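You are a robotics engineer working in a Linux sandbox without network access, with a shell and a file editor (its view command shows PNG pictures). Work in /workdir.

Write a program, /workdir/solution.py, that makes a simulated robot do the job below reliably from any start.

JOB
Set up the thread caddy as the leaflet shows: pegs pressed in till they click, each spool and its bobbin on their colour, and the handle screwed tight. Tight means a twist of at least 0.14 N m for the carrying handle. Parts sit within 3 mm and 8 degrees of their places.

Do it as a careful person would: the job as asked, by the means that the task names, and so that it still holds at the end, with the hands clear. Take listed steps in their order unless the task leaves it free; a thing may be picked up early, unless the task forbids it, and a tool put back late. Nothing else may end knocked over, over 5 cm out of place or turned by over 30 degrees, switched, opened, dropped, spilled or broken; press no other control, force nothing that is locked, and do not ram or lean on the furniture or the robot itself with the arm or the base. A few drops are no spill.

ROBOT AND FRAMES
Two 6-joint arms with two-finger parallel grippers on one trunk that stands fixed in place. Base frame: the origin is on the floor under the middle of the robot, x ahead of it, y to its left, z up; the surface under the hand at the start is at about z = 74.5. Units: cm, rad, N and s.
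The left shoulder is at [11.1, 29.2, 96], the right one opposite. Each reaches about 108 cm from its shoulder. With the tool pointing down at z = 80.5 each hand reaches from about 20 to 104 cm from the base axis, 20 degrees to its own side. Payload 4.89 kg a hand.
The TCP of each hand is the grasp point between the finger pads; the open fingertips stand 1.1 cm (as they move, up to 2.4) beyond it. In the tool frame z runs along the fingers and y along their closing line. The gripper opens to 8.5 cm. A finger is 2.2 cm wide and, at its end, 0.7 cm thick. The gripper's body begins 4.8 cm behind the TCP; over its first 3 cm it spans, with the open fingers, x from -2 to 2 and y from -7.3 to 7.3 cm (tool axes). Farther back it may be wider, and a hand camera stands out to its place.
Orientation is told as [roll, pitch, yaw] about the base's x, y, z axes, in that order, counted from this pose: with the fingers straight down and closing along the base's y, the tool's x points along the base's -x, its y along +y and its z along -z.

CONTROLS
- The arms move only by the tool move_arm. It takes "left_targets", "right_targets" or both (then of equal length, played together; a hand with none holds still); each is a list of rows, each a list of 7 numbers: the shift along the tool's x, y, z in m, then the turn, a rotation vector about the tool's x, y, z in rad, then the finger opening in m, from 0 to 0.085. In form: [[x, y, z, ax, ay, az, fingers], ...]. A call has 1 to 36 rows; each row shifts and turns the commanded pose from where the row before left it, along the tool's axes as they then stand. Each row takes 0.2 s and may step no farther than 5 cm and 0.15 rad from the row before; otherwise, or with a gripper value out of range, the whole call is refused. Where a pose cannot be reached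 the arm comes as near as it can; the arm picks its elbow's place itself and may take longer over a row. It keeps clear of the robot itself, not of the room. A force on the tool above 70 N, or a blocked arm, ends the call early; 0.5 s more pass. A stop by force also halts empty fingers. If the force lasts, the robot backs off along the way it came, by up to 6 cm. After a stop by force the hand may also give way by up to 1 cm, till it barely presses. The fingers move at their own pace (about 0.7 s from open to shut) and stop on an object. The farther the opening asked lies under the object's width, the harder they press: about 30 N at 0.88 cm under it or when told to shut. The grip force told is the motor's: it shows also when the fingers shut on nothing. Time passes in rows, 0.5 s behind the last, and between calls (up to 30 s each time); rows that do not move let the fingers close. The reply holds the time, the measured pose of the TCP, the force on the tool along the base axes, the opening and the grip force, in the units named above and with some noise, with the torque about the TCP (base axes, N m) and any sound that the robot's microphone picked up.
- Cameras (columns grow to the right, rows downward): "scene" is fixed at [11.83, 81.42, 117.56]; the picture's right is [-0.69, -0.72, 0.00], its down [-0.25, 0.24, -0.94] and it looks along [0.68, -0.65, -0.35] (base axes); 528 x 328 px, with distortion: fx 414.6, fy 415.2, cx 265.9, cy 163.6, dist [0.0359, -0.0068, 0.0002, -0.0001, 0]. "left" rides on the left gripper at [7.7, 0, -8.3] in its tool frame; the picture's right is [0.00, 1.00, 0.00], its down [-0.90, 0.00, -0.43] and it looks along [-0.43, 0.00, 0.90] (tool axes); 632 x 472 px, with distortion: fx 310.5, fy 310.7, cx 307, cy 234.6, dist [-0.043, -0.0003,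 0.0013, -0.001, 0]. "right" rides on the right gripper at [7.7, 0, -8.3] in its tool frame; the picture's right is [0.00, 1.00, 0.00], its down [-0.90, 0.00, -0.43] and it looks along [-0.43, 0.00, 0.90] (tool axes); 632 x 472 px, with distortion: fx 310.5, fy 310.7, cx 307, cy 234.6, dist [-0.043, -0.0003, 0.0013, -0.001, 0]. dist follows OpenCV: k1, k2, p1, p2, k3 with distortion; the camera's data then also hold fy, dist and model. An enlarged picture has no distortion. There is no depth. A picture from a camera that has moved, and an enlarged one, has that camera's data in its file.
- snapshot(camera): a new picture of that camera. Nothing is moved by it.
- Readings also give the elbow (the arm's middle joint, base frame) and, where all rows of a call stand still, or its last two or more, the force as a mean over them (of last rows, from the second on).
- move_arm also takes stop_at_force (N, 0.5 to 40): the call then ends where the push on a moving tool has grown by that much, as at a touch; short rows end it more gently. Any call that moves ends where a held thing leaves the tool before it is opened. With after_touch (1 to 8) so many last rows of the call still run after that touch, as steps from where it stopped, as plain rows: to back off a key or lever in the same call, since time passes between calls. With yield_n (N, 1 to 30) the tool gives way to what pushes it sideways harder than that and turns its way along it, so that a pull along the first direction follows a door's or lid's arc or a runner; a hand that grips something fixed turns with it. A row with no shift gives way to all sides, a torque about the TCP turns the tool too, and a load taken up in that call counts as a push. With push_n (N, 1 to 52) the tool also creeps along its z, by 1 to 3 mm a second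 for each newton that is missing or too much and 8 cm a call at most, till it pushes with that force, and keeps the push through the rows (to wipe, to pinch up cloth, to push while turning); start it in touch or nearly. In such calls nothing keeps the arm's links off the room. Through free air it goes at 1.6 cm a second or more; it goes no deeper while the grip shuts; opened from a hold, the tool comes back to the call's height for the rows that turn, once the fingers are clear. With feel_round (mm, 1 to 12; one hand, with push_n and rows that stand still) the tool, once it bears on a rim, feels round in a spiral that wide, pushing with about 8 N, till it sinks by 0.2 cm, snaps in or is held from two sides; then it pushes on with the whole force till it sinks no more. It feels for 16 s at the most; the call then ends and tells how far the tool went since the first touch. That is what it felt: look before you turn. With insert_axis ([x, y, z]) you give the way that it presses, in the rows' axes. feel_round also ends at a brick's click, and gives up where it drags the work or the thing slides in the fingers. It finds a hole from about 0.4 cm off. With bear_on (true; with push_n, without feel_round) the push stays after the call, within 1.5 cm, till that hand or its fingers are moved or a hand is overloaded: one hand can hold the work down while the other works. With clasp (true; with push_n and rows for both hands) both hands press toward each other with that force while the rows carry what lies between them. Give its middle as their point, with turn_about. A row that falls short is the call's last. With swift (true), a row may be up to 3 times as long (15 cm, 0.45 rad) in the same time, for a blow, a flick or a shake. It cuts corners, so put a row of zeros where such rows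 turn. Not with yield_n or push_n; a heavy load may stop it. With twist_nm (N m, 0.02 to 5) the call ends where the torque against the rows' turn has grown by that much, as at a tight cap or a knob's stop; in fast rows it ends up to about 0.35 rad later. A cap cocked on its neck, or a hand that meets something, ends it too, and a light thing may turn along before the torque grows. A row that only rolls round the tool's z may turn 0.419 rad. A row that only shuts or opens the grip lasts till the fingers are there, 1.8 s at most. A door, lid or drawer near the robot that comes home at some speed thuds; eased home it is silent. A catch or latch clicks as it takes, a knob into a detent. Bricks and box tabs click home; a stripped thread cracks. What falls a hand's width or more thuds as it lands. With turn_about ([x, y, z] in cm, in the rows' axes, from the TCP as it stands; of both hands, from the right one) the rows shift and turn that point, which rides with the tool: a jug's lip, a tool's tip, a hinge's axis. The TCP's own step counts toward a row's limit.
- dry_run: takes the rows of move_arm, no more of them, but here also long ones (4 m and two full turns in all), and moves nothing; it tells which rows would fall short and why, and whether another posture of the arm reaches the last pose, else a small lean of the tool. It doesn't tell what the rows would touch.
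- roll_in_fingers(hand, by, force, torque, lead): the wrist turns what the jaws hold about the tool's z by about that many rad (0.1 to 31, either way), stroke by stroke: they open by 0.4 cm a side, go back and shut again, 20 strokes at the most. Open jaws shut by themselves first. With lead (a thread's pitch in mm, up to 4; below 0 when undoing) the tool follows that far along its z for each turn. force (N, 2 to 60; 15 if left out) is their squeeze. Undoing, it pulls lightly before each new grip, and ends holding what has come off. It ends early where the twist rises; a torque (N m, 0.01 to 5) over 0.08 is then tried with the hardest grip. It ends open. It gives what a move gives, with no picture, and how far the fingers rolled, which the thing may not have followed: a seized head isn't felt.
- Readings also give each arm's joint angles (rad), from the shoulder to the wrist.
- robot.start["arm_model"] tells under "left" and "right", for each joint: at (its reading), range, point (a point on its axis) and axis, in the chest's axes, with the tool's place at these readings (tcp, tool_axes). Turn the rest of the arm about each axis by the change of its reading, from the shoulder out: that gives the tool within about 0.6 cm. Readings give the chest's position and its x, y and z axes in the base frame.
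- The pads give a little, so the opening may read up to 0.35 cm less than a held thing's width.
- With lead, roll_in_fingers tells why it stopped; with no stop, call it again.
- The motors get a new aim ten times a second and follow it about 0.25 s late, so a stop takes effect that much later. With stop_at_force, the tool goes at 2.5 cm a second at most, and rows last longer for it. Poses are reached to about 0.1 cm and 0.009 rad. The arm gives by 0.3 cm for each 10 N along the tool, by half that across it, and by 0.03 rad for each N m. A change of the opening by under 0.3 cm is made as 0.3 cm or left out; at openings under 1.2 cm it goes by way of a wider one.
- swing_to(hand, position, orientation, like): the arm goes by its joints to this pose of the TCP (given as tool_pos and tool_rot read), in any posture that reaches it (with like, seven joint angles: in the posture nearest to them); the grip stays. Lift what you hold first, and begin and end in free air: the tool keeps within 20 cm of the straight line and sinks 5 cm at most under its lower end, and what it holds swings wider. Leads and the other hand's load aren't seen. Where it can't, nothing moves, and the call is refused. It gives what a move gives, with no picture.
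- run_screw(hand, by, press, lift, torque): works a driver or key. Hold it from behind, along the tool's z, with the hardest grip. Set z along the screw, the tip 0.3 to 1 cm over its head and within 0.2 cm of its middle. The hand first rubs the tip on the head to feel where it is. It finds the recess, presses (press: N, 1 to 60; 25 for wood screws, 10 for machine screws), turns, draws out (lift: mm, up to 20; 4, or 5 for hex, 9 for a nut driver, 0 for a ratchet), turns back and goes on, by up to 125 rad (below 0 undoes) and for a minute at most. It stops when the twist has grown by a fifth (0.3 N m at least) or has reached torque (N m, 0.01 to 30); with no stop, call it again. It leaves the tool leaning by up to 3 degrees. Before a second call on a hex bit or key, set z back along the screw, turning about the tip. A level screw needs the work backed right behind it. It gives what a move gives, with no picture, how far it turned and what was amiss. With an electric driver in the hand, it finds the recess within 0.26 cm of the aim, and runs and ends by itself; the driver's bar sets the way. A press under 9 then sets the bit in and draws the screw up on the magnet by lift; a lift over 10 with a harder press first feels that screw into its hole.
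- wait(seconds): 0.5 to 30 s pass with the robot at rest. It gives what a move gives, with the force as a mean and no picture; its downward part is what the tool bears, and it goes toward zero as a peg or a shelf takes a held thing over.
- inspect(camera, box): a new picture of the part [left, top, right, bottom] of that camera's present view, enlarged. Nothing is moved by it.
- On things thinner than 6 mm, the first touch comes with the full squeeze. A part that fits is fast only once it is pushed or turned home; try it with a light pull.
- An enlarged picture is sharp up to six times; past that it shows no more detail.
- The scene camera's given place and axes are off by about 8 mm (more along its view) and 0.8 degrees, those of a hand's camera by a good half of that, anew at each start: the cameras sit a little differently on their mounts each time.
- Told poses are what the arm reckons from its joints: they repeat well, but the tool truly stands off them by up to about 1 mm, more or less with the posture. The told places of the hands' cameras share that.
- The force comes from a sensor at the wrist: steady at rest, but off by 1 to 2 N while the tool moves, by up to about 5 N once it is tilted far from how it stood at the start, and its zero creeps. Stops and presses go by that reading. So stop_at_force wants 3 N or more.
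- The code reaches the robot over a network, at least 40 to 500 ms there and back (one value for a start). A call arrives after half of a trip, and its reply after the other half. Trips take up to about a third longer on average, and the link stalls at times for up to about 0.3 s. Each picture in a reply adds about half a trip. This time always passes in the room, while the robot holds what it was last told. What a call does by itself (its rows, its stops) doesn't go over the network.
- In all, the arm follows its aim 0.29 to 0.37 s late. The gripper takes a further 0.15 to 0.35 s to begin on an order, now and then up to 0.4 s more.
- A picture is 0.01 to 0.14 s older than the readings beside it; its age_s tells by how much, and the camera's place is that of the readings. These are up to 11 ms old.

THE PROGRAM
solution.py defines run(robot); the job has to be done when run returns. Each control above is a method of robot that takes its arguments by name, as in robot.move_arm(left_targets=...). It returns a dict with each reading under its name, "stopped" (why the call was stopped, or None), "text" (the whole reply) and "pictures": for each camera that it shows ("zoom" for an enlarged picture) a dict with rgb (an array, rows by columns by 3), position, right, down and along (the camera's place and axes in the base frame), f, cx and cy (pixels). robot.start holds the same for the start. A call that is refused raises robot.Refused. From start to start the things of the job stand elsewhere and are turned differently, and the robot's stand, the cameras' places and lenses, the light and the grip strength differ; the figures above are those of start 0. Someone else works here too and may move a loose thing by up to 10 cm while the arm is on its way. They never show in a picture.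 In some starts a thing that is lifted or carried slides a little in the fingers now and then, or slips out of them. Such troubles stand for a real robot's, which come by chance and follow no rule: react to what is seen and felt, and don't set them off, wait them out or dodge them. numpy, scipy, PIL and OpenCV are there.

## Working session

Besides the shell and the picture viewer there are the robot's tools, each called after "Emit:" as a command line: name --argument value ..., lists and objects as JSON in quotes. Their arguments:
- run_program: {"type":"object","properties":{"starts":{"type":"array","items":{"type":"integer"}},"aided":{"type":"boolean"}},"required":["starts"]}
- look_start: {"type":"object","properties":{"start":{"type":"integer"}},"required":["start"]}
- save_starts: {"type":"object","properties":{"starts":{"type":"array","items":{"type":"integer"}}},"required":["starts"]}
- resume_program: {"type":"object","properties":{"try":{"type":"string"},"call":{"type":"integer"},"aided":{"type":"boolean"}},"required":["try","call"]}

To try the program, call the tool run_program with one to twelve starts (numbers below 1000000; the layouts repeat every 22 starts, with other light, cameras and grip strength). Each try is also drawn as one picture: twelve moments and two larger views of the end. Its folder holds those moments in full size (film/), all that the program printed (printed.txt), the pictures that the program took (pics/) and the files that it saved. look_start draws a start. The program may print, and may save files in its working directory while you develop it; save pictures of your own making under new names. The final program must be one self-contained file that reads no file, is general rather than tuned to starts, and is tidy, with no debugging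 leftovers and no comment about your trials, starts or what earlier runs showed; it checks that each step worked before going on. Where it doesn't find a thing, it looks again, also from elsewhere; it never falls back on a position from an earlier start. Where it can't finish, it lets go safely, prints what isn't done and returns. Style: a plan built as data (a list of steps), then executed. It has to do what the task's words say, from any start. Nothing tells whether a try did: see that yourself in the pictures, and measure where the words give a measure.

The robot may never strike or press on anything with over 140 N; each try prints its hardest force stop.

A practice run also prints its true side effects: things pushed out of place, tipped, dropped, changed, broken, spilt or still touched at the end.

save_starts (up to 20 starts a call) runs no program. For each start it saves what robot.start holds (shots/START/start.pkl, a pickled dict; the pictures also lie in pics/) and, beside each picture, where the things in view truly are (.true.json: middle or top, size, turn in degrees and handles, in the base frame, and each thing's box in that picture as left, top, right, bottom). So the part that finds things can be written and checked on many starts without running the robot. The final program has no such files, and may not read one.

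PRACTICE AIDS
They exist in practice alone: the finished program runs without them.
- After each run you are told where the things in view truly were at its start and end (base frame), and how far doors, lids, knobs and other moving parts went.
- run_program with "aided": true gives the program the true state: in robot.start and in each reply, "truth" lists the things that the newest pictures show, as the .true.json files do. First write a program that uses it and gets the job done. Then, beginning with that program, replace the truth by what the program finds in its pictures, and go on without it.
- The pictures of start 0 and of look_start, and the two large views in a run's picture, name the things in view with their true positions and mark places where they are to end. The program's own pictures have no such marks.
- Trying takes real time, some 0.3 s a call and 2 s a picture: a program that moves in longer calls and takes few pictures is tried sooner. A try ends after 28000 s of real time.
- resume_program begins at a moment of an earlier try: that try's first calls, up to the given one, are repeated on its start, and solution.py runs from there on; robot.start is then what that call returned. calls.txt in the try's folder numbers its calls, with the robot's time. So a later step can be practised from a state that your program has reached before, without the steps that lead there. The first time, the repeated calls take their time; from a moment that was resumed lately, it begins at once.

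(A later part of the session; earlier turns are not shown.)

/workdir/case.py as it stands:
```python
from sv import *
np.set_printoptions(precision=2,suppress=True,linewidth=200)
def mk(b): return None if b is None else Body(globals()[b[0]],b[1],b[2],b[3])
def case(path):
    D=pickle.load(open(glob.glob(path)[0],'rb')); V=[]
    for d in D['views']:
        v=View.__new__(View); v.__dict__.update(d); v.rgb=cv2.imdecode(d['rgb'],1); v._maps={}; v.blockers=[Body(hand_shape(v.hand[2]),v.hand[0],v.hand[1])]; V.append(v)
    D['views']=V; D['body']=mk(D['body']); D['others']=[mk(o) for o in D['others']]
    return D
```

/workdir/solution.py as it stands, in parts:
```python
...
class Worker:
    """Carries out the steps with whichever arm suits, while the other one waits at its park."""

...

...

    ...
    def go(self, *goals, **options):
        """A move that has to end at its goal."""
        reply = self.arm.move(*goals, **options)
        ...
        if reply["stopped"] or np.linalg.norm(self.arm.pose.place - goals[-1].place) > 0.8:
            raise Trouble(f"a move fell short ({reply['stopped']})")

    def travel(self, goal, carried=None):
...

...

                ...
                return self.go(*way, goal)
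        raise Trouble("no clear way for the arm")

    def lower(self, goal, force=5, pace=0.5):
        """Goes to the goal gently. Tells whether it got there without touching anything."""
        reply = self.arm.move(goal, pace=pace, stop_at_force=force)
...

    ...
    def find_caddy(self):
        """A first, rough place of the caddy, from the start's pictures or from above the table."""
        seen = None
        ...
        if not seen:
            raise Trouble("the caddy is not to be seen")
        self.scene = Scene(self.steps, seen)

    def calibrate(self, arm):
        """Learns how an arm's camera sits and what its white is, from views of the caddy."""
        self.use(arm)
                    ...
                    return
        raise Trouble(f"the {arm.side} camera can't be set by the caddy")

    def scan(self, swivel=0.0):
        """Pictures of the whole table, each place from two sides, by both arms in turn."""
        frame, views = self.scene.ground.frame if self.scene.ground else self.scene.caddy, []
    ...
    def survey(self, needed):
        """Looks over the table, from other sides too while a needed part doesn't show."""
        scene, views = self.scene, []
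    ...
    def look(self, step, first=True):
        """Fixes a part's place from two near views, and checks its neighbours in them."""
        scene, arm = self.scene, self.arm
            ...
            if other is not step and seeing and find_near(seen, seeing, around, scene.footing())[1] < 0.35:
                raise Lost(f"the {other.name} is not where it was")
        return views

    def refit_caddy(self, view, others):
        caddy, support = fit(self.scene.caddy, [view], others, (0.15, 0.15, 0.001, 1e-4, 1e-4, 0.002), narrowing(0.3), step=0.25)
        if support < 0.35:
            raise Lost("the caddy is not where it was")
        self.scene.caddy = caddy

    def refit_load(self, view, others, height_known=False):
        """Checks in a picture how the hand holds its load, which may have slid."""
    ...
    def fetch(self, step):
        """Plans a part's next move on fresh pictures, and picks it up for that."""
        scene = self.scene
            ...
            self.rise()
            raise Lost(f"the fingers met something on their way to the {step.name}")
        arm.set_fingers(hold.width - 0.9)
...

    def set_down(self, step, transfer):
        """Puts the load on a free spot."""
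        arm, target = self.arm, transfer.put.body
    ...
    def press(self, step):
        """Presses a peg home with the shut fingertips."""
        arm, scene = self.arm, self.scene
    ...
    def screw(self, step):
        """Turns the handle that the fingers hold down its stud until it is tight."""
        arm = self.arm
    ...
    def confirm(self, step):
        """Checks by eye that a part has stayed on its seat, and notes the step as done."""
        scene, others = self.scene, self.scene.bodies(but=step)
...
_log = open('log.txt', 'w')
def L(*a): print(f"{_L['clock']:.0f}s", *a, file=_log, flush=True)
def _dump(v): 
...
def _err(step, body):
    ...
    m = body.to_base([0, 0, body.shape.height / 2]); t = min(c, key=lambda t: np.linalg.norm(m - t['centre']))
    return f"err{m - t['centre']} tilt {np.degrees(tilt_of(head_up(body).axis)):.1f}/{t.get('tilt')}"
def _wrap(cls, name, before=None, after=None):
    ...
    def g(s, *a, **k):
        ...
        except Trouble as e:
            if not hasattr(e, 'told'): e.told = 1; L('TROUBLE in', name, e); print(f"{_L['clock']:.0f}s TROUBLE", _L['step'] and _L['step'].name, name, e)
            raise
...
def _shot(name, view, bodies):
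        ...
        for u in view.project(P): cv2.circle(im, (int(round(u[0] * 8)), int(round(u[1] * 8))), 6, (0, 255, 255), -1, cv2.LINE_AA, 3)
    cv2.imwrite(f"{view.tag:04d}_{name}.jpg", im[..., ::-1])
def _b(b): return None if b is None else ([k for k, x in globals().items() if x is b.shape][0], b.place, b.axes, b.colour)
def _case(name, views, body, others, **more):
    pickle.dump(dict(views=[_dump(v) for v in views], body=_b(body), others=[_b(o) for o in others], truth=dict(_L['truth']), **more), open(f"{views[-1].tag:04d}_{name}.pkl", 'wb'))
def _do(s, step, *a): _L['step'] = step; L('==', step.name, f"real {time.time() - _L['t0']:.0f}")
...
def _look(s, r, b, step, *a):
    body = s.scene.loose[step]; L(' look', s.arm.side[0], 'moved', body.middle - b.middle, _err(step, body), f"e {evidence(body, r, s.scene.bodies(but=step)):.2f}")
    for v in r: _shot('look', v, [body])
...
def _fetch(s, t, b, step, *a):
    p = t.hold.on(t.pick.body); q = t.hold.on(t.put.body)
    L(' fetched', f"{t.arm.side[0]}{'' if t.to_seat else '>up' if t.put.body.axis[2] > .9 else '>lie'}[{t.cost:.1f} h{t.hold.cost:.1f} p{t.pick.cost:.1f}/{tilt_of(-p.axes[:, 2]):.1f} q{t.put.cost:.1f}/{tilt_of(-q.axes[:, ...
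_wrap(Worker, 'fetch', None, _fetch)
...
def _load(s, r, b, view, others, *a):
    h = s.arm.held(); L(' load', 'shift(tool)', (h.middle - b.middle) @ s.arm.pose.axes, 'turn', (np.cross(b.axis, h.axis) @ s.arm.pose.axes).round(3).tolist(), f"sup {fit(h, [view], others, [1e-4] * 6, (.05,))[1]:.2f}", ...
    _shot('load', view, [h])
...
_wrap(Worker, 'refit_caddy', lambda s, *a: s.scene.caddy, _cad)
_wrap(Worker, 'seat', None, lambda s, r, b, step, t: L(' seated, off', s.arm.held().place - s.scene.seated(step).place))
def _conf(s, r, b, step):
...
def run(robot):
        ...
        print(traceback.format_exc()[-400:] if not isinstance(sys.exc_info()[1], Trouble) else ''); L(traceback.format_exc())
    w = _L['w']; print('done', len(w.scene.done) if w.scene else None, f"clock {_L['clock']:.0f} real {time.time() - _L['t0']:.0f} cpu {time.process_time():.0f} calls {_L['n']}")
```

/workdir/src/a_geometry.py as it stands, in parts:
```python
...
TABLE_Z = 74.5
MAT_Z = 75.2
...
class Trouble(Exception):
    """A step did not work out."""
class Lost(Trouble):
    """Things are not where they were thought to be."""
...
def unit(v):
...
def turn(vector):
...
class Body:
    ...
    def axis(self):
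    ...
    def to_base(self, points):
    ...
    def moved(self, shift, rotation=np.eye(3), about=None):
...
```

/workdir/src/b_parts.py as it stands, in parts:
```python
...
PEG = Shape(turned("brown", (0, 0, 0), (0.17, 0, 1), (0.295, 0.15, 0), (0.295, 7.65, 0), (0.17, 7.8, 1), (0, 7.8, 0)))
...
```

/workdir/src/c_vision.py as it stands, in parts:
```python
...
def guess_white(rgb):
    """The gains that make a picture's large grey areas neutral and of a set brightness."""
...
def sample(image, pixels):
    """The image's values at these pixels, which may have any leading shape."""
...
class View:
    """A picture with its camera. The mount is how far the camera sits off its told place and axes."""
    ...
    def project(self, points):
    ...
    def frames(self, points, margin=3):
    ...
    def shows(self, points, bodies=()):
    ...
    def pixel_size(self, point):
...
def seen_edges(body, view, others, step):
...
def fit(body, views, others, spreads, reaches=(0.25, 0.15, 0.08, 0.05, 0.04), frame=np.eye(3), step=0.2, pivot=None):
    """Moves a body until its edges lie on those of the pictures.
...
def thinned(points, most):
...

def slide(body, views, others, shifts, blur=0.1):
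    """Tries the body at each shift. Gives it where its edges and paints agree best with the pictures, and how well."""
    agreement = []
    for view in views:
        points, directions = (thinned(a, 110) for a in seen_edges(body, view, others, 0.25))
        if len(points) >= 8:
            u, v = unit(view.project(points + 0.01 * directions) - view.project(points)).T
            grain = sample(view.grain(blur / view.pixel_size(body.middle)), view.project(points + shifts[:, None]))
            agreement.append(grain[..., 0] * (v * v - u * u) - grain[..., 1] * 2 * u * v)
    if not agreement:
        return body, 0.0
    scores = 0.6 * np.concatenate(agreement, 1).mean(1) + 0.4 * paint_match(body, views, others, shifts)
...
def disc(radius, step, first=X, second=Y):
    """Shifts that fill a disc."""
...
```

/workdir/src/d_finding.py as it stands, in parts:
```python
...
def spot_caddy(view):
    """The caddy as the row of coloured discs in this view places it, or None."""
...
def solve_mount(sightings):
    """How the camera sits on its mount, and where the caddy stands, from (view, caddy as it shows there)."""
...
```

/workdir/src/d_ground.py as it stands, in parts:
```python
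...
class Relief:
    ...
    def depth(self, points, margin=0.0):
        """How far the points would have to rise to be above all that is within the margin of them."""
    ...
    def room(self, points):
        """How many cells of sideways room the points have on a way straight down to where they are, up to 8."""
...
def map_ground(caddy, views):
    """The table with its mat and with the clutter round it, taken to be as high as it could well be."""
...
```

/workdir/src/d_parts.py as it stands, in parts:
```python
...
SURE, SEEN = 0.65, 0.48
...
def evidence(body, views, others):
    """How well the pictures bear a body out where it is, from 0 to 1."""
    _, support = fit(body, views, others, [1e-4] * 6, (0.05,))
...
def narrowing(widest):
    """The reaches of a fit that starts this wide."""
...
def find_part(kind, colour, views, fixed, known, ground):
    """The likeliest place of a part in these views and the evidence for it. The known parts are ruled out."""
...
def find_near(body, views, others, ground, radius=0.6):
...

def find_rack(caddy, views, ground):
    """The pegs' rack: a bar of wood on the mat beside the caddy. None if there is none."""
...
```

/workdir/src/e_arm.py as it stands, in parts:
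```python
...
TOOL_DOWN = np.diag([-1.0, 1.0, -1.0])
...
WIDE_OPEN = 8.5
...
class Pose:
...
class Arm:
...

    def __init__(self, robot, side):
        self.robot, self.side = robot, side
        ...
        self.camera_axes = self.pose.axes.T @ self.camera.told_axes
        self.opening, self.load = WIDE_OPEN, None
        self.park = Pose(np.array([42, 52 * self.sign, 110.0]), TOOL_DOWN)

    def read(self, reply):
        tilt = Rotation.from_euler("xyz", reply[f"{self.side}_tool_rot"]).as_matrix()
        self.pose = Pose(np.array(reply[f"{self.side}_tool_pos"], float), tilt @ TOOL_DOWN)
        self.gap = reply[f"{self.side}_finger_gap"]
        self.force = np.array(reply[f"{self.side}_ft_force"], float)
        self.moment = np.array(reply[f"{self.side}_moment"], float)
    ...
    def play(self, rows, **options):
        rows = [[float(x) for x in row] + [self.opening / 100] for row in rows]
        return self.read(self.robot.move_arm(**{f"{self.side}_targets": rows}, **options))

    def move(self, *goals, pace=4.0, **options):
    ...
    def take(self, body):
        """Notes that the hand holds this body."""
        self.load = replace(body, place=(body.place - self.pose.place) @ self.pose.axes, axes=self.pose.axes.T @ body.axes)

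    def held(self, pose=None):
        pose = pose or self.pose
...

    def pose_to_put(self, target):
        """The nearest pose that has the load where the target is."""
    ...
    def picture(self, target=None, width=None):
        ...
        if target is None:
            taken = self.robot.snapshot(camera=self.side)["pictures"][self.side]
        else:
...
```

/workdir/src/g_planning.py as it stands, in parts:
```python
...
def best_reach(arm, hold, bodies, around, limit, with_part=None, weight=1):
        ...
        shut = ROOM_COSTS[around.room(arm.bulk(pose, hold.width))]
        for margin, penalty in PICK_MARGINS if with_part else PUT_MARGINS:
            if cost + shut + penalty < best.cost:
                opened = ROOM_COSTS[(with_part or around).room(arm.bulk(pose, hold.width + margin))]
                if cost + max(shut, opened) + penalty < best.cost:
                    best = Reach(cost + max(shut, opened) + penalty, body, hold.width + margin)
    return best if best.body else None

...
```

View /workdir/v/s.png

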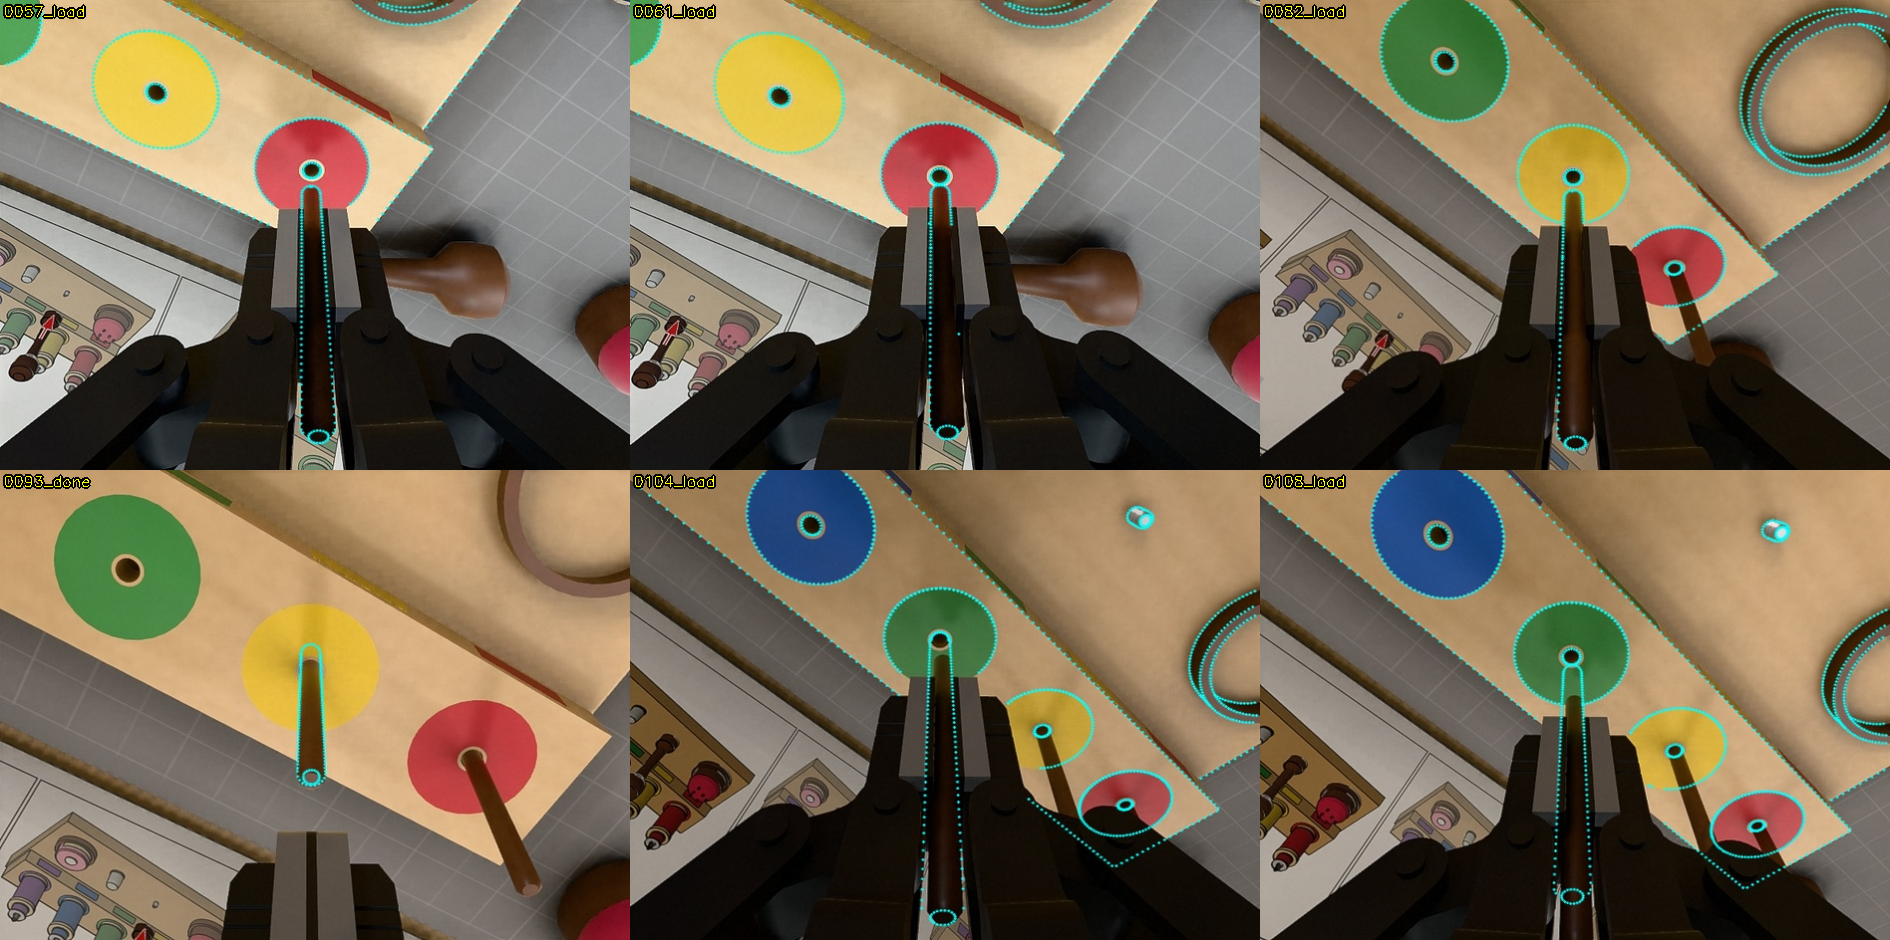

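```bash
cd /workdir
python - <<'E'
import re
def sub(path, old, new):
    s=open(path).read(); assert s.count(old)==1, (path, old, s.count(old)); open(path,'w').write(s.replace(old,new))

# vision: slide by rims only
sub('src/c_vision.py','''def slide(body, views, others, shifts, blur=0.1):
    """Tries the body at each shift. Gives it where its edges and paints agree best with the pictures, and how well."""
    agreement = []
    for view in views:
        points, directions = (thinned(a, 110) for a in seen_edges(body, view, others, 0.25))
        if len(points) >= 8:
            u, v = unit(view.project(points + 0.01 * directions) - view.project(points)).T
            grain = sample(view.grain(blur / view.pixel_size(body.middle)), view.project(points + shifts[:, None]))
            agreement.append(grain[..., 0] * (v * v - u * u) - grain[..., 1] * 2 * u * v)
    if not agreement:
''','''def edge_match(view, points, directions, shifts, blur):
    """For each shift and model edge point, how well an edge of the picture runs along it there."""
    u, v = unit(view.project(points + 0.01 * directions) - view.project(points)).T
    grain = sample(view.grain(blur / view.pixel_size(points.mean(0))), view.project(points + shifts[:, None]))
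    return grain[..., 0] * (v * v - u * u) - grain[..., 1] * 2 * u * v


def slide(body, views, others, shifts, blur=0.1):
    """Tries the body at each shift. Gives it where its edges and paints agree best with the pictures, and how well."""
    agreement = []
    for view in views:
        points, directions = (thinned(a, 110) for a in seen_edges(body, view, others, 0.25))
        if len(points) >= 8:
            agreement.append(edge_match(view, points, directions, shifts, blur))
    if not agreement:
''')
sub('src/d_parts.py','''def find_rack(''','''def find_held(body, view, others, frame, slack):
    """A held part, which may have slid down by up to the slack, and how well the picture bears it out.

    A slide shows only in the edges that run across its way.
    """
    points, directions = seen_edges(body, view, others, 0.1)
    if len(points) < 8:
        return body, 0.0
    telling = (unit(np.cross(directions, points - view.eye)) @ Z) ** 2
    drops = np.arange(-1.0, slack, 0.04)
    scores = edge_match(view, points, directions, np.outer(drops, -Z), 0.05) @ telling / telling.sum()
    drop = drops[np.argmax(scores + 0.12 * (np.abs(drops) < 0.25))]
    if abs(drop) < 0.25:
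        steady = fit(body, [view], others, (0.08, 0.05, 0.08, 0.006, 0.015, 0.001), narrowing(0.2), frame)
        if steady[1] > 0.45:
            return steady
    return fit(body.moved(-drop * Z), [view], others, (0.15, 0.05, 0.2, 0.006, 0.05, 0.001), narrowing(0.3), frame)


def find_caddy_near(caddy, views, others):
    """The caddy, which should be about where it was but may have been moved, and how well the pictures bear it out."""
    def fitted(guess):
        return fit(guess, views, others, (0.15, 0.15, 0.001, 1e-4, 1e-4, 0.003), narrowing(0.3), step=0.25)

    best = fitted(caddy)
    for radius, widest in ((2.5, 0.15), (11, 0.5)):
        if best[1] < 0.55:
            guesses = [slide(caddy.moved(np.zeros(3), turn(yaw * Z)), views, [], disc(radius, 0.1 + radius / 40), 0.15)
                       for yaw in np.arange(-widest, widest + 0.01, 0.03)]
            guess = max(guesses, key=lambda found: found[1])[0]
            guess, _ = fit(guess, views, [], (0.4, 0.4, 0.001, 1e-4, 1e-4, 0.03), narrowing(0.5), step=0.25)
            best = max(best, fitted(guess), key=lambda found: found[1])
    return best


def find_rack(''')

# arm: drop detection, slack
sub('src/e_arm.py','''        return self.read(self.robot.move_arm(**{f"{self.side}_targets": rows}, **options))
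''','''        reply = self.read(self.robot.move_arm(**{f"{self.side}_targets": rows}, **options))
        if self.load and self.gap < self.load_gap - 0.35:
            self.load = None
            raise Lost("it has slipped out of the fingers")
        return reply
''')
sub('src/e_arm.py','''        self.opening, self.load = WIDE_OPEN, None
''','''        self.opening, self.load, self.load_gap = WIDE_OPEN, None, 0.0
''')
sub('src/e_arm.py','''axes=self.pose.axes.T @ body.axes)
''','''axes=self.pose.axes.T @ body.axes)
        self.load_gap = self.gap
''')
sub('src/e_arm.py','''    def pose_to_put(''','''    def slack(self):
        """How far the load could slide down and still hang in the fingers."""
        return float(np.clip(self.held().points(0.5)[:, 2].max() - self.hand().points(0.35)[:, 2].min(), 0.5, 5.5))

    def pose_to_put(''')

# planning: the opened fingers have to pass the widest of a part that is put down
sub('src/g_planning.py','''        for margin, penalty in PICK_MARGINS if with_part else PUT_MARGINS:
            if cost + shut + penalty < best.cost:
                opened = ROOM_COSTS[(with_part or around).room(arm.bulk(pose, hold.width + margin))]
                if cost + max(shut, opened) + penalty < best.cost:
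                    best = Reach(cost + max(shut, opened) + penalty, body, hold.width + margin)
''','''        width, margins = (hold.width, PICK_MARGINS) if with_part else (2 * body.shape.radius, PUT_MARGINS)
        for margin, penalty in margins:
            if cost + shut + penalty < best.cost:
                opened = ROOM_COSTS[(with_part or around).room(arm.bulk(pose, width + margin))]
                if cost + max(shut, opened) + penalty < best.cost:
                    best = Reach(cost + max(shut, opened) + penalty, body, width + margin)
''')
E
cat > src/h_worker.py <<'E'


# ---------------------------------------------------------------- doing the work

TRIES = 7
STILL = [np.zeros(6)] * 6


class Worker:
    """Carries out the steps with whichever arm suits, while the other one waits at its park."""

    def __init__(self, robot, steps):
        self.robot, self.steps = robot, steps
        self.arms = [Arm(robot, side) for side in ("left", "right")]
        self.arm, self.scene = self.arms[0], None
        self.surveyed_for = None

    # Getting about

    def ready_arms(self):
        return sorted(self.arms, key=lambda arm: arm is not self.arm)

    def use(self, arm):
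        if arm is not self.arm:
            self.park()
            self.arm = arm

    def park(self):
        self.travel(self.arm.park)

    def go(self, *goals, **options):
        """A move that has to end at its goal."""
        arm = self.arm
        reply = arm.move(*goals, **options)
        if not reply["stopped"] and np.linalg.norm(arm.pose.place - goals[-1].place) > 0.3:
            reply = arm.move(goals[-1], **options)
        if reply["stopped"] or np.linalg.norm(arm.pose.place - goals[-1].place) > 0.8:
            arm.play(STILL)
            raise Trouble(f"a move fell short ({reply['stopped']})")

    def travel(self, goal, carried=None):
        """Goes up, over and down to the goal, no higher than it takes to keep the hand and a sliding load clear."""
        arm, start = self.arm, self.arm.pose
        relief = self.scene.relief(but=carried) if self.scene and self.scene.ground else None
        gap, slack = (arm.gap, arm.slack()) if arm.load else (max(arm.gap, arm.opening), 0)

        def clear(pose):
            points = [arm.bulk(pose, gap)] + ([arm.held(pose).points(0.5) - slack * Z] if arm.load else [])
            return relief.depth(np.concatenate(points), 1.2) < -0.9 if relief else pose.place[2] > 99

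        for level in np.arange(min(start.place[2], goal.place[2]), 116, 1.5):
            ends = [pose.shifted(max(level - pose.place[2], 0) * Z) for pose in (start, goal)]
            way = [arm.drawn_in(pose) for pose in ends[:1] + arm.between(*ends, 3.8, 0.13)]
            if all(clear(pose) for pose in way[::-1]):
                return self.go(*way, goal)
        raise Trouble("no clear way for the arm")

    def lower(self, goal, force=5, pace=0.5):
        """Goes to the goal gently. Tells whether it got there without touching anything."""
        stopped = self.arm.move(goal, pace=pace, stop_at_force=force)["stopped"]
        if stopped and self.arm.load:
            self.arm.play(STILL[:3])
        return not stopped

    def push(self, force, **options):
        """Presses straight down. Gives the reply."""
        return self.arm.play(STILL, push_n=force, insert_axis=(-Z @ self.arm.pose.axes).tolist(), **options)

    def rise(self, height=RISE):
        self.go(self.arm.drawn_in(self.arm.pose.shifted(height * Z)), pace=2)

    # Seeing

    def find_caddy(self):
        """A first, rough place of the caddy, from the start's pictures or from above the table."""
        seen = None
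        for arm in self.arms:
            picture = self.robot.start["pictures"][arm.side]
            seen = seen or spot_caddy(View(picture, blockers=[arm.hand()], white=guess_white(picture["rgb"])))
        for self.arm in self.arms:
            self.park()
        for (x, y), arm in zip(((62, 0), (62, 15), (62, -15), (52, 0), (70, -8), (70, 8), (52, -25), (52, 25)),
                               itertools.cycle(self.arms[::-1])):
            if seen:
                break
            self.use(arm)
            self.travel(Pose(np.array([x, y, 108.0]), TOOL_DOWN))
            view = arm.picture()
            view.white = guess_white(view.rgb)
            seen = spot_caddy(view)
        if not seen:
            raise Trouble("the caddy is not to be seen")
        self.scene = Scene(self.steps, seen)

    def calibrate(self, arm):
        """Learns how an arm's camera sits and what its white is, from views of the caddy."""
        self.use(arm)
        for distance in (15, 17, 20):
            caddy = self.scene.caddy
            target = caddy.to_base([-4, 3 * arm.sign, 3])
            heading = arm.posture(Pose(target, TOOL_DOWN))[3]
            for lean in np.arange(0.05, 0.9, 0.05):
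                axes = tool_axes(heading, lean)
                middle = Pose(target - distance * axes[:, 2], axes)
                if arm.reaches(middle, 3):
                    break
            poses = [Pose(middle.place, axes @ turn(roll * Z)) for roll in (1.3, 0, -1.3)]
            poses.append(Pose(middle.place + caddy.axes @ [-5, 9 * arm.sign, 5], tool_axes(caddy.yaw, lean)))
            self.travel(Pose(np.r_[(middle.place - 6 * caddy.axes[:, 0])[:2], 101], poses[0].axes))
            arm.mount, views = np.zeros(6), []
            for pose in poses:
                self.go(pose)
                views.append(arm.picture())
            arm.white = np.median([guess_white(view.rgb) for view in views], 0)
            for view in views:
                view.white = arm.white
            sightings = [(view, seen) for view, seen in zip(views, map(spot_caddy, views)) if seen]
            if len(sightings) >= 3:
                arm.mount, self.scene.caddy, error = solve_mount(sightings)
                if error < 0.08:
                    return
        raise Trouble(f"the {arm.side} camera can't be set by the caddy")

    def scan(self, swivel=0.0):
        """Pictures of the whole table, each place from two sides, by both arms in turn."""
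        frame, views = self.scene.ground.frame if self.scene.ground else self.scene.caddy, []
        for arm in self.ready_arms():
            self.use(arm)
            arm.opening = WIDE_OPEN
            for x, y, aside in ((0, 14, 36), (-18, 14, 36), (-18, 40, 14), (0, 40, 14)):
                target = frame.to_base([x, y * arm.sign, 0])
                poses = [arm.aimed_at(target, frame.yaw + swivel * arm.sign, slant, 40, 0.21) for slant in np.arange(0.45, 1, 0.05)]
                pose = next((pose for pose in poses if arm.reaches(pose)), None)
                if pose:
                    self.travel(pose)
                    views += [arm.picture(target, 40), arm.picture(frame.to_base([x, aside * arm.sign, 0]), 40)]
        return views

    def survey(self, needed):
        """Looks over the table, from other sides too while a needed part doesn't show."""
        scene, views = self.scene, []
        for swivel in (0.0, -0.9, 0.7):
            views += self.scan(swivel)
            scene.ground = scene.ground or map_ground(scene.caddy, views)
            self.refit_caddy(sorted(views, key=lambda view: -view.frames(scene.caddy.points(0.5)).mean())[:3], [])
            scene.rack = find_rack(scene.caddy, views, scene.ground) or scene.rack
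            if not any(step in needed for step in scene.read(views)):
                break

    def look(self, step, first=True):
        """Fixes a part's place from two near views, and checks its neighbours in them."""
        scene, arm = self.scene, self.arm
        body, others, views = scene.loose[step], scene.bodies(but=step), []
        for pose, width in zip(viewpoints(arm, body, others, scene.relief()), (28, 16)):
            self.travel(pose)
            views.append(arm.picture(body.middle, width))
        body, sureness = find_near(body, views, others, scene.footing())
        if sureness < SURE - 0.1:
            anew = find_part(step.kind, step.thread, views, scene.fixtures(), scene.parts(but=step), scene.footing())
            body, sureness = max((body, sureness), anew, key=lambda found: found[1])
        if sureness < SEEN:
            raise Lost("it is not where it was")
        moved, scene.loose[step] = np.linalg.norm(body.middle - scene.loose[step].middle), body
        if moved > 2 and first:
            return self.look(step, False)
        for other, seen in scene.loose.items() if self.surveyed_for is not step else ():
            around = scene.bodies(but=other)
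            seeing = [view for view in views if view.shows(thinned(seen.points(0.5), 40), around).mean() > 0.8]
            if other is not step and seeing and find_near(seen, seeing, around, scene.footing())[1] < 0.35:
                raise Lost(f"the {other.name} is not where it was")
        return views

    def still_there(self, step, body):
        """Checks in a picture that a part is where the hand is about to take it."""
        view, others = self.arm.picture(body.middle, 14), self.scene.bodies(but=step)
        seen, _ = fit(body, [view], others, (0.1, 0.1, 0.05, 0.02, 0.02, 0.02), narrowing(0.2))
        if evidence(seen, [view], others) < 0.3:
            raise Lost("it has been moved")

    def refit_caddy(self, views, others):
        seated = [self.scene.seated(step) for step in self.scene.done]
        caddy, support = find_caddy_near(self.scene.caddy, views, others + seated)
        if support < 0.35:
            raise Lost("the caddy is not where it was")
        self.scene.caddy = caddy

    def refit_load(self, step):
        """Checks in a picture how the hand holds its load. Gives the picture."""
        arm = self.arm
        view = arm.picture(arm.held().to_base([0, 0, step.kind.shape.height / 4]), 18)
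        body, support = find_held(arm.held(), view, self.scene.bodies(but=step), arm.pose.axes, arm.slack())
        if support < 0.3:
            raise Lost("it is not in the fingers as it should be")
        arm.take(body)
        return view

    # Handling

    def fetch(self, step):
        """Plans a part's next move on fresh pictures, and picks it up for that."""
        scene = self.scene
        transfer = plan_transfer(scene, step, self.ready_arms(), self.arms)
        for arm in sorted(self.arms, key=lambda arm: arm is not (transfer.arm if transfer else self.arm)):
            self.use(arm)
            self.look(step)
            transfer = plan_transfer(scene, step, [arm], self.arms)
            if transfer:
                break
        else:
            raise Trouble("there is no way to take it")
        body, hold = transfer.pick.body, transfer.hold
        arm.opening = transfer.pick.opening
        self.travel(hold.on(body).shifted(RISE * Z))
        self.still_there(step, body)
        if not self.lower(hold.on(body)) and arm.pose.place[2] > hold.on(body).place[2] + 0.15:
            raise Lost("the fingers met something on their way")
        self.still_there(step, body)
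        arm.set_fingers(hold.width - 0.9)
        if not -0.45 < arm.gap - hold.width < 0.35:
            arm.set_fingers(transfer.pick.opening)
            raise Lost("the fingers did not get it")
        arm.take(body.moved(-((body.middle - arm.pose.place) @ arm.pose.axes[:, 1]) * arm.pose.axes[:, 1]))
        self.rise()
        return transfer

    def let_go(self, step, opening):
        self.scene.loose[step], self.arm.load = self.arm.held(), None
        self.arm.set_fingers(opening)
        self.rise(max(self.scene.loose[step].points(0.5)[:, 2].max() + 3 - self.arm.pose.place[2], RISE))

    def set_down(self, step, transfer):
        """Puts the load on a free spot."""
        arm, target = self.arm, transfer.put.body
        self.travel(arm.drawn_in(transfer.hold.on(target).shifted((1 + arm.slack()) * Z)), step)
        self.refit_load(step)
        goal = arm.pose_to_put(target)
        if self.lower(goal.shifted(0.8 * Z)):
            self.lower(goal.shifted(-0.6 * Z), 3.5, 0.12)
        self.let_go(step, transfer.put.opening)

    def put_aside(self, step):
        """Lowers the load onto the mat just as it is held, and lets go."""
        arm, relief = self.arm, self.scene.relief(but=step)
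        opening = 2 * step.kind.shape.radius + 2
        for spot in free_spots(relief, [arm.pose.place], 15):
            low = Pose(spot, arm.pose.axes)
            low = low.shifted((relief.depth(arm.bulk(low, opening), 0.6) + 0.2) * Z)
            high = low.shifted((step.kind.shape.size + 1) * Z)
            if low.place[2] < MAT_Z + 4 and arm.reaches(low) and arm.reaches(high):
                self.travel(high, step)
                self.lower(low, 3.5, 0.2)
                break
        self.let_go(step, opening)

    def line_up(self, step):
        """The pose that puts the load on its seat, from a picture of both."""
        view = self.refit_load(step)
        self.refit_caddy([view], [self.arm.held()])
        return self.arm.pose_to_put(self.scene.seated(step, step.proud))

    def seat(self, step, transfer):
        """Lowers the load onto its seat. Where it lands on the rim it feels its way in, or looks and tries again."""
        arm = self.arm
        entry = step.kind.entry - step.proud
        self.travel(arm.drawn_in(transfer.hold.on(transfer.put.body).shifted((entry + 1 + arm.slack()) * Z)), step)
        goal = self.line_up(step)
        if not self.lower(goal.shifted((entry + 1) * Z)):
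            self.rise(1.5)

        def short():
            return arm.pose.place[2] - goal.place[2]

        for width in (2, 3, 5, 5):
            goal = self.line_up(step)
            self.lower(goal.shifted((entry + 0.4) * Z), 4, 0.25)
            self.lower(goal.shifted(-0.5 * Z), 7, 0.12)
            if short() > 0.3:
                self.push(10, feel_round=width)
            if short() < entry - min(0.55, 0.6 * entry):
                if short() > 0.3:
                    self.lower(Pose(arm.pose.place - (short() + 0.3) * Z, arm.pose.axes), 8, 0.12)
                return
            self.rise(1.2)
        raise Trouble("it does not go onto its seat")

    def over(self, step, holds, body):
        """Takes the first of these holds that an arm can have on a body at a seat. Gives the pose and the opening."""
        around = self.scene.relief(but=step)
        for hold, arm in itertools.product(holds, self.ready_arms()):
            reach = best_reach(arm, hold, spun(body), around, COSTLIEST)
            if reach:
                self.use(arm)
                return hold.on(reach.body)
        raise Trouble("it is out of reach")

    def press(self, step):
        """Presses a peg home with the shut fingertips."""
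        scene = self.scene
        top = PEG.height * Z
        pushes = [Hold(top - fingertip(0) * tool_axes(0, lean)[:, 2], tool_axes(0, lean), lean, 0, 0) for lean in 0.08 * np.arange(7)]
        goal, arm = self.over(step, pushes, scene.seated(step)), self.arm
        arm.opening = 0
        self.travel(goal.shifted(3 * Z))
        arm.set_fingers(0)
        self.lower(goal.shifted(-0.3 * Z), 5, 0.25)
        clicked = any("snap" in self.push(force)["text"] for force in (20, 32, 42, 52))
        proud = arm.pose.place[2] - goal.place[2]
        self.rise(4)
        if not clicked and abs(proud) > 0.2:
            raise Trouble("it does not click in")

    def screw(self, step):
        """Turns the handle that the fingers hold down its stud until it is tight."""
        arm = self.arm
        for _ in range(8):
            reply = arm.read(self.robot.roll_in_fingers(hand=arm.side, by=6.3, force=15, torque=0.18, lead=1.0))
            if reply["stopped"]:
                return

    def confirm(self, step):
        """Checks by eye that a part has stayed on its seat, and notes the step as done."""
        scene, others = self.scene, self.scene.bodies(but=step)
        seated = scene.seated(step)
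        view = self.arm.picture(seated.middle, 16)
        body, _ = fit(seated, [view], others, (0.1, 0.1, 0.1, 0.02, 0.02, 0.001), narrowing(0.2))
        if evidence(body, [view], others) < SEEN:
            self.look(step)
            body = scene.loose[step]
        height = scene.on_seat(step, body)
        if height is None or height > 0.25:
            raise Trouble("it does not sit right")
        del scene.loose[step]
        scene.done.append(step)

    def attempt(self, step):
        """Brings a step's part to its seat, by way of free spots where need be, and makes it fast."""
        scene = self.scene
        if step not in scene.loose:
            raise Lost("it is not to be seen")
        height = scene.on_seat(step, scene.loose[step])
        if height is None or height > step.proud + 0.25 and step.finish != "press":
            for _ in range(4):
                transfer = self.fetch(step)
                if transfer.to_seat:
                    break
                self.set_down(step, transfer)
            else:
                raise Trouble("it does not come any nearer to its seat")
            self.seat(step, transfer)
            if step.finish == "screw":
                self.screw(step)
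            self.let_go(step, transfer.put.opening)
        if step.finish == "press":
            self.press(step)
        self.confirm(step)

    def withdraw(self, step):
        """Gets the hand empty and up off the table."""
        if self.arm.load:
            self.put_aside(step)
        elif self.arm.pose.place[2] < MAT_Z + 16:
            self.rise(MAT_Z + 17 - self.arm.pose.place[2])

    def do(self, step):
        """Carries out a step. After a mishap it looks the table over and goes on from what it finds."""
        for tried in range(TRIES):
            try:
                if tried:
                    self.withdraw(step)
                    self.survey([step])
                    self.surveyed_for = step
                return self.attempt(step)
            except (Trouble, self.robot.Refused) as trouble:
                print(f"The {step.name}: {trouble}.")
        self.withdraw(step)
        raise Trouble(f"gave up on the {step.name}")

    def prepare(self):
        self.find_caddy()
        for arm in self.arms[::-1]:
            self.calibrate(arm)
        self.survey(self.steps)
E
cat > x_log.py <<'E'
# dev-only instrumentation
import pickle, time, traceback, sys
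np.set_printoptions(precision=2, suppress=True, linewidth=170)
_L = dict(n=0, truth={}, w=None, step=None, t0=time.time(), views=[], fits=[], clock=0)
_log = open('log.txt', 'w')
def L(*a): print(f"{_L['clock']:.0f}s", *a, file=_log, flush=True)
def _dump(v): 
    d = {k: x for k, x in v.__dict__.items() if k not in ('_maps', 'blockers')}; d['rgb'] = cv2.imencode('.jpg', v.rgb, [1, 97])[1]; return d
class _R:
    def __init__(s, r): s.r = r; s.start = r.start; s.Refused = r.Refused
    def __getattr__(s, name):
        f = getattr(s.r, name)
        def g(**k):
            rep = f(**k); _L['n'] += 1; _L['clock'] = rep.get('clock', _L['clock'])
            for t in rep.get('truth') or []: _L['truth'][t['name']] = t
            if name not in ('inspect', 'snapshot'):
                extra = [l for l in rep['text'].splitlines() if not l.startswith(('left', 'right', 'chest', 'clock', 'stopped'))]
                opts = {a[:6]: b for a, b in k.items() if 'targets' not in a and a != 'insert_axis'}
                st = rep['stopped'] or ''
                if 'force on the tool changed' in st: st = 'TOUCH'
                if st or extra or set(opts) - {'stop_a'}:
                    sd = _L['w'].arm.side
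                    L('   call', _L['n'], name[:4], opts, 'z', rep[sd + '_tool_pos'][2], 'F', np.array(rep[sd + '_ft_force']).round(1), 'Mz', rep[sd + '_moment'][2], 'gap', rep[sd + '_finger_gap'], st[:150], ' / '.join(extra)[:300])
            return rep
        return g
def _err(step, body):
    c = [t for n, t in _L['truth'].items() if step.kind.name.split()[0] in n and step.thread in n]
    if not c: return ''
    m = body.to_base([0, 0, body.shape.height / 2]); t = min(c, key=lambda t: np.linalg.norm(m - t['centre']))
    if step.kind.name == 'peg' and np.linalg.norm((m - t['centre'])[:2]) > 2: return ''
    return f"err{m - t['centre']} tilt {np.degrees(tilt_of(head_up(body).axis)):.1f}/{t.get('tilt')}"
def _wrap(cls, name, before=None, after=None):
    f = getattr(cls, name)
    def g(s, *a, **k):
        b = before(s, *a, **k) if before else None
        try: r = f(s, *a, **k)
        except Trouble as e:
            if not hasattr(e, 'told'):
                e.told = 1; L('TROUBLE in', name, 'call', _L['n'], e)
                if _L['views']: _shot('trouble', _L['views'][-1], [x for x in [_L['w'].arm.load and _L['w'].arm.held(), _L['w'].scene and _L['w'].scene.loose.get(_L['step'])] if x])
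            raise
        if after: after(s, r, b, *a, **k)
        return r
    setattr(cls, name, g)
def _pic(s, v, b, *a, **k):
    v.tag = _L['n']; v.hand = (s.pose.place, s.pose.axes, s.gap); _L['views'].append(v)
    for o in _L['views'][:-60]: o._maps.clear()
_wrap(Arm, 'picture', None, _pic)
def _shot(name, view, bodies):
    im = view.rgb.copy()
    for b in bodies:
        P, _ = seen_edges(b, view, [o for o in bodies if o is not b], .15)
        for u in view.project(P): cv2.circle(im, (int(round(u[0] * 8)), int(round(u[1] * 8))), 6, (0, 255, 255), -1, cv2.LINE_AA, 3)
    cv2.imwrite(f"{view.tag:04d}_{name}.jpg", im[..., ::-1])
def _b(b): return None if b is None else ([k for k, x in globals().items() if x is b.shape][0], b.place, b.axes, b.colour)
def _case(name, views, body, others, **more):
    pickle.dump(dict(views=[_dump(v) for v in views], body=_b(body), others=[_b(o) for o in others], truth=dict(_L['truth']), step=_L['step'] and PLAN.index(_L['step']), **more), open(f"{views[-1].tag:04d}_{name}.pkl", 'wb'))
def _state(s):
    c = s.scene
    return dict(n=_L['n'], caddy=_b(c.caddy), rack=_b(c.rack), heights=cv2.imencode('.png', np.round((c.ground.heights - TABLE_Z) * 100).astype(np.uint16))[1], limits=c.ground.limits, frame=_b(c.ground.frame), loose={PLAN.index(k): _b(x) for k, x in c.loose.items()}, done=[PLAN.index(k) for k in c.done], arm=s.arm.side,
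                arms=[dict(mount=a.mount, white=a.white, opening=a.opening, pose=(a.pose.place, a.pose.axes), gap=a.gap) for a in s.arms])
def _do(s, step, *a):
    _L['step'] = step; L('==', step.name, f"call {_L['n']} real {time.time() - _L['t0']:.0f}"); pickle.dump(_state(s), open(f"state{PLAN.index(step):02d}.pkl", 'wb'))
_wrap(Worker, 'do', _do)
_wrap(Worker, 'calibrate', None, lambda s, r, b, arm: L('mount', arm.side, arm.mount.round(3), s.scene.caddy.place))
def _surv(s, r, b, *a):
    def bad(st):
        if st not in s.scene.loose: return 'MISSING'
        e = _err(st, s.scene.loose[st]); return e if e and np.abs(np.array(e[4:e.index(']')].split(), float)).max() > .3 else ''
    L('survey', len(_L['views']) - b, 'pics', ' | '.join(f"{st.name} {bad(st)}" for st in s.steps if st not in s.scene.done and bad(st)))
    _case('survey', _L['views'][b:], s.scene.caddy, s.scene.bodies()[1:], state=_state(s))
_wrap(Worker, 'survey', lambda s, *a: len(_L['views']), _surv)
def _look(s, r, b, step, *a):
    body = s.scene.loose[step]; L(' look', s.arm.side[0], 'moved', body.middle - b.middle, _err(step, body), f"e {evidence(body, r, s.scene.bodies(but=step)):.2f}")
    for v in r: _shot('look', v, [body])
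    _case('look', r, body, s.scene.bodies(but=step), state=_state(s))
_wrap(Worker, 'look', lambda s, step, *a: s.scene.loose[step], _look)
def _there(s, r, b, step, body):
    v, o = _L['views'][-1], s.scene.bodies(but=step); seen, _ = fit(body, [v], o, (0.1, 0.1, 0.05, 0.02, 0.02, 0.02), narrowing(0.2)); L(f' there e {evidence(seen, [v], o):.2f}', seen.middle - body.middle); _case('there', [v], body, o)
_wrap(Worker, 'still_there', None, _there)
def _fetch(s, t, b, step, *a):
    p = t.hold.on(t.pick.body); q = t.hold.on(t.put.body)
    L(' fetched', f"{t.arm.side[0]}{'' if t.to_seat else '>up' if t.put.body.axis[2] > .9 else '>lie'}[{t.cost:.1f} h{t.hold.cost:.1f} p{t.pick.cost:.1f}/{tilt_of(-p.axes[:, 2]):.1f} q{t.put.cost:.1f}/{tilt_of(-q.axes[:, 2]):.1f}] lean {t.hold.lean:.2f} gap {s.arm.gap}")
_wrap(Worker, 'fetch', None, _fetch)
_find_held = find_held
def find_held(b, view, others, frame, slack):
    _case('load', [view], b, others, frame=frame, slack=slack)
    h, sup = _find_held(b, view, others, frame, slack)
    L(' load', view.tag, 'shift(tool)', (h.middle - b.middle) @ frame, 'turn', (np.cross(b.axis, h.axis) @ frame).round(3).tolist()[:2], f"sup {sup:.2f}", _err(_L['step'], h)); _shot('load', view, [h])
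    return h, sup
_find_caddy_near = find_caddy_near
def find_caddy_near(b, views, others):
    c, sup = _find_caddy_near(b, views, others); p = _L['step'].seat if _L['step'] else np.zeros(3)
    L(' caddy', c.to_base(p) - b.to_base(p), f"yaw {c.yaw - b.yaw:.3f} sup {sup:.2f}"); return c, sup
_wrap(Worker, 'seat', None, lambda s, r, b, step, t: L(' seated, off', s.arm.held().place - s.scene.seated(step).place))
def _conf(s, r, b, step):
    v = _L['views'][-1]; L(' done', _err(step, s.scene.seated(step))); _shot('done', v, [s.scene.seated(step)])
_wrap(Worker, 'confirm', None, _conf)
for _n in ('travel', 'go', 'lower', 'refit_load', 'refit_caddy', 'press', 'screw', 'set_down', 'attempt', 'withdraw'): _wrap(Worker, _n)
_wrap(Worker, 'put_aside', lambda s, step: L(' put aside'))
_wrap(Worker, '__init__', lambda s, *a: _L.__setitem__('w', s))
_run = run
def run(robot):
    try: _run(_R(robot))
    except Exception:
        print(traceback.format_exc()[-300:] if not isinstance(sys.exc_info()[1], Trouble) else sys.exc_info()[1]); L(traceback.format_exc())
    w = _L['w']; print('done', len(w.scene.done) if w.scene else None, f"real {time.time() - _L['t0']:.0f} cpu {time.process_time():.0f}")
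E
cat x_handle.py | head -5; cat dev.py | head -20
cat > t4.py <<'E'
from case import *
import sys
for f in sorted(glob.glob(sys.argv[1])):
    D=case(f); v=D['views'][0]; b=D['body']; frame=v.hand[1]
    slack=float(np.clip(b.points(.5)[:,2].max()-v.blockers[0].points(.35)[:,2].min(),.5,5.5))
    h,sup=find_held(b,v,D['others'],frame,slack)
    t=min(D['truth'].values(),key=lambda t:np.linalg.norm(h.middle-t['centre'])); e=h.to_base([0,0,h.shape.height/2])-t['centre']
    print(f[5:-9],[k for k,x in globals().items() if x is b.shape][0][:4],(h.middle-b.middle)@frame,(np.cross(b.axis,h.axis)@frame).round(3).tolist()[:2],f'{sup:.2f}',e@frame if np.linalg.norm(e[:2])<2 else '')
E
export OMP_NUM_THREADS=1 OPENBLAS_NUM_THREADS=1; python build.py x_log.py; python t4.py 'runs/01[5-6]*/*_load.pkl'; python t4.py 'runs/018_start2*/*_load.pkl'
```

```text
def run(robot):
    arms,caddy=calib(robot,['left']); a=arms['left']; yaw=np.arctan2(caddy.axes[1,0],caddy.axes[0,0])
    h=Body(HANDLE,np.array([89.42,42.94,75.76]),swing(Z,np.array([-0.7556,-0.643,0.1246])))
    u=h.axis; gy=np.arctan2(-u[1],-u[0]); G=tool_axes(gy,.75); p=h.to_base([0,0,9.1])
    a.opening=5.5
import glob,pickle,numpy as np,cv2,sys,json
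def source(): return ''.join(open(f).read() for f in sorted(glob.glob('/workdir/src/*.py')))
exec(compile(source(),'built','exec'),globals())
from sheet import sheet
def draw(view,bodies,others=(),im=None,col=(0,255,255),step=.1,scale=1):
    im=view.rgb.copy() if im is None else im
    for b in bodies:
        P,_=seen_edges(b,view,[o for o in list(bodies)+list(others) if o is not b],step)
        for u in (view.project(P)+.5)*scale-.5: cv2.circle(im,(int(round(u[0]*8)),int(round(u[1]*8))),8,col,-1,cv2.LINE_AA,3)
    return im
1887 lines
016_start22/0058 PEG [ 0.1  -0.02  3.42] [-0.001, 0.042] 0.58 
016_start23/0058 PEG [-0.02 -0.03  0.03] [0.001, 0.0] 0.49 
016_start24/0057 PEG [0.01 0.   0.06] [-0.004, 0.004] 0.64 
016_start24/0061 PEG [-0.05 -0.01  0.04] [-0.0, 0.004] 0.65 
016_start24/0065 PEG [-0.28  0.04  1.58] [-0.005, -0.04] 0.46 
016_start24/0069 PEG [-0.09 -0.03 -0.01] [0.003, 0.006] 0.59 
016_start25/0058 PEG [-0.02 -0.03 -0.02] [-0.0, 0.002] 0.47 
018_start2/0058 PEG [ 0.01  0.05 -0.03] [-0.001, 0.01] 0.65 
018_start2/0082 PEG [ 0.01  0.06 -0.03] [-0.001, 0.007] 0.68 
018_start2/0104 PEG [0.04 0.07 0.03] [0.004, 0.007] 0.65 [-0.05  0.03  0.01]
018_start2/0108 PEG [ 0.13 -0.05  4.38] [0.004, 0.012] 0.40 [ 1.36 -0.04  4.43]
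018_start2/0112 PEG [ 0.03 -0.03  4.45] [0.007, 0.005] 0.40 [ 1.19 -0.1   4.53]
018_start2/0116 PEG [0.01 0.   4.44] [-0.003, -0.004] 0.36 [1.1  0.01 4.48]
018_start2/0120 PEG [0.02 0.   4.61] [0.0, 0.005] 0.42 [ 1.17 -0.03  4.71]
018_start26/0058 PEG [-0.    0.03 -0.01] [-0.001, 0.01] 0.59 
018_start26/0080 PEG [-0.   -0.02 -0.05] [0.001, -0.006] 0.56 
018_start26/0103 PEG [ 0.02 -0.   -0.02] [0.003, -0.001] 0.46 [-0.01 -0.09 -0.04]
018_start26/0125 PEG [ 0.02 -0.   -0.04] [-0.001, -0.002] 0.53 
018_start26/0147 PEG [-0.01 -0.01 -0.03] [0.002, 0.003] 0.54 
018_start26/0169 SPOO [-0.03  0.03 -0.05] [0.0, 0.0] 0.85 [-0.02 -0.1  -0.  ]
018_start26/0186 SPOO [-0.01 -0.01 -0.07] [0.001, 0.002] 0.81 [-0.04 -0.07 -0.01]
018_start26/0203 SPOO [-0.09  0.   -0.05] [-0.001, 0.002] 0.84 [-0.02 -0.15  0.03]
018_start26/0220 SPOO [ 0.02  0.05 -0.09] [0.001, 0.0] 0.85 [-0.07 -0.09 -0.03]
018_start26/0237 SPOO [-0.01 -0.   -0.07] [0.001, 0.0] 0.85 [ 0.02 -0.14 -0.01]
018_start26/0254 BOBB [-0.07 -0.02  0.08] [0.0, -0.002] 0.65 [-0.04 -0.08  0.12]
018_start26/0270 BOBB [-0.06  0.01  0.03] [0.001, 0.012] 0.73 [ 0.01 -0.07  0.11]
018_start26/0286 BOBB [-0.03 -0.01  0.07] [-0.0, 0.003] 0.66 [-0.03 -0.11  0.09]
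018_start26/0302 BOBB [-0.11 -0.02  0.04] [0.0, -0.002] 0.68 [ 0.01 -0.05  0.07]
018_start26/0318 BOBB [-0.06  0.    0.06] [-0.002, -0.001] 0.66 [-0.05 -0.1   0.16]
018_start26/0334 PINC [-0.11  0.01 -0.06] [0.004, -0.001] 0.69 [ 0.01 -0.04  0.03]
018_start26/0350 THIM [ 0.09  0.03 -0.09] [-0.001, 0.0] 0.81 [ 0.19 -0.08 -0.02]
018_start26/0368 TAPE [ 0.04 -0.04 -0.16] [0.001, -0.002] 0.86 [ 0.1  -0.14 -0.13]
018_start26/0385 HAND [ 0.06  0.01 -0.02] [-0.0, 0.007] 0.84 
018_start26/0400 HAND [ 0.01  0.02 -0.03] [0.001, 0.009] 0.71 
018_start26/0419 HAND [ 0.02 -0.   -0.1 ] [-0.0, 0.013] 0.81 
018_start26/0434 HAND [ 0.01 -0.01 -0.09] [0.002, 0.013] 0.75 
018_start27/0057 PEG [ 0.05  0.02 -0.  ] [0.003, 0.001] 0.60 
018_start27/0061 PEG [0.06 0.02 0.08] [0.0, -0.01] 0.58 
018_start27/0065 PEG [-0.05  0.01 -0.07] [-0.001, 0.012] 0.49 
018_start27/0069 PEG [ 0.02  0.01 -0.01] [0.012, 0.008] 0.55 
018_start27/0091 PEG [ 0.02  0.07 -0.06] [-0.003, 0.004] 0.60 
```

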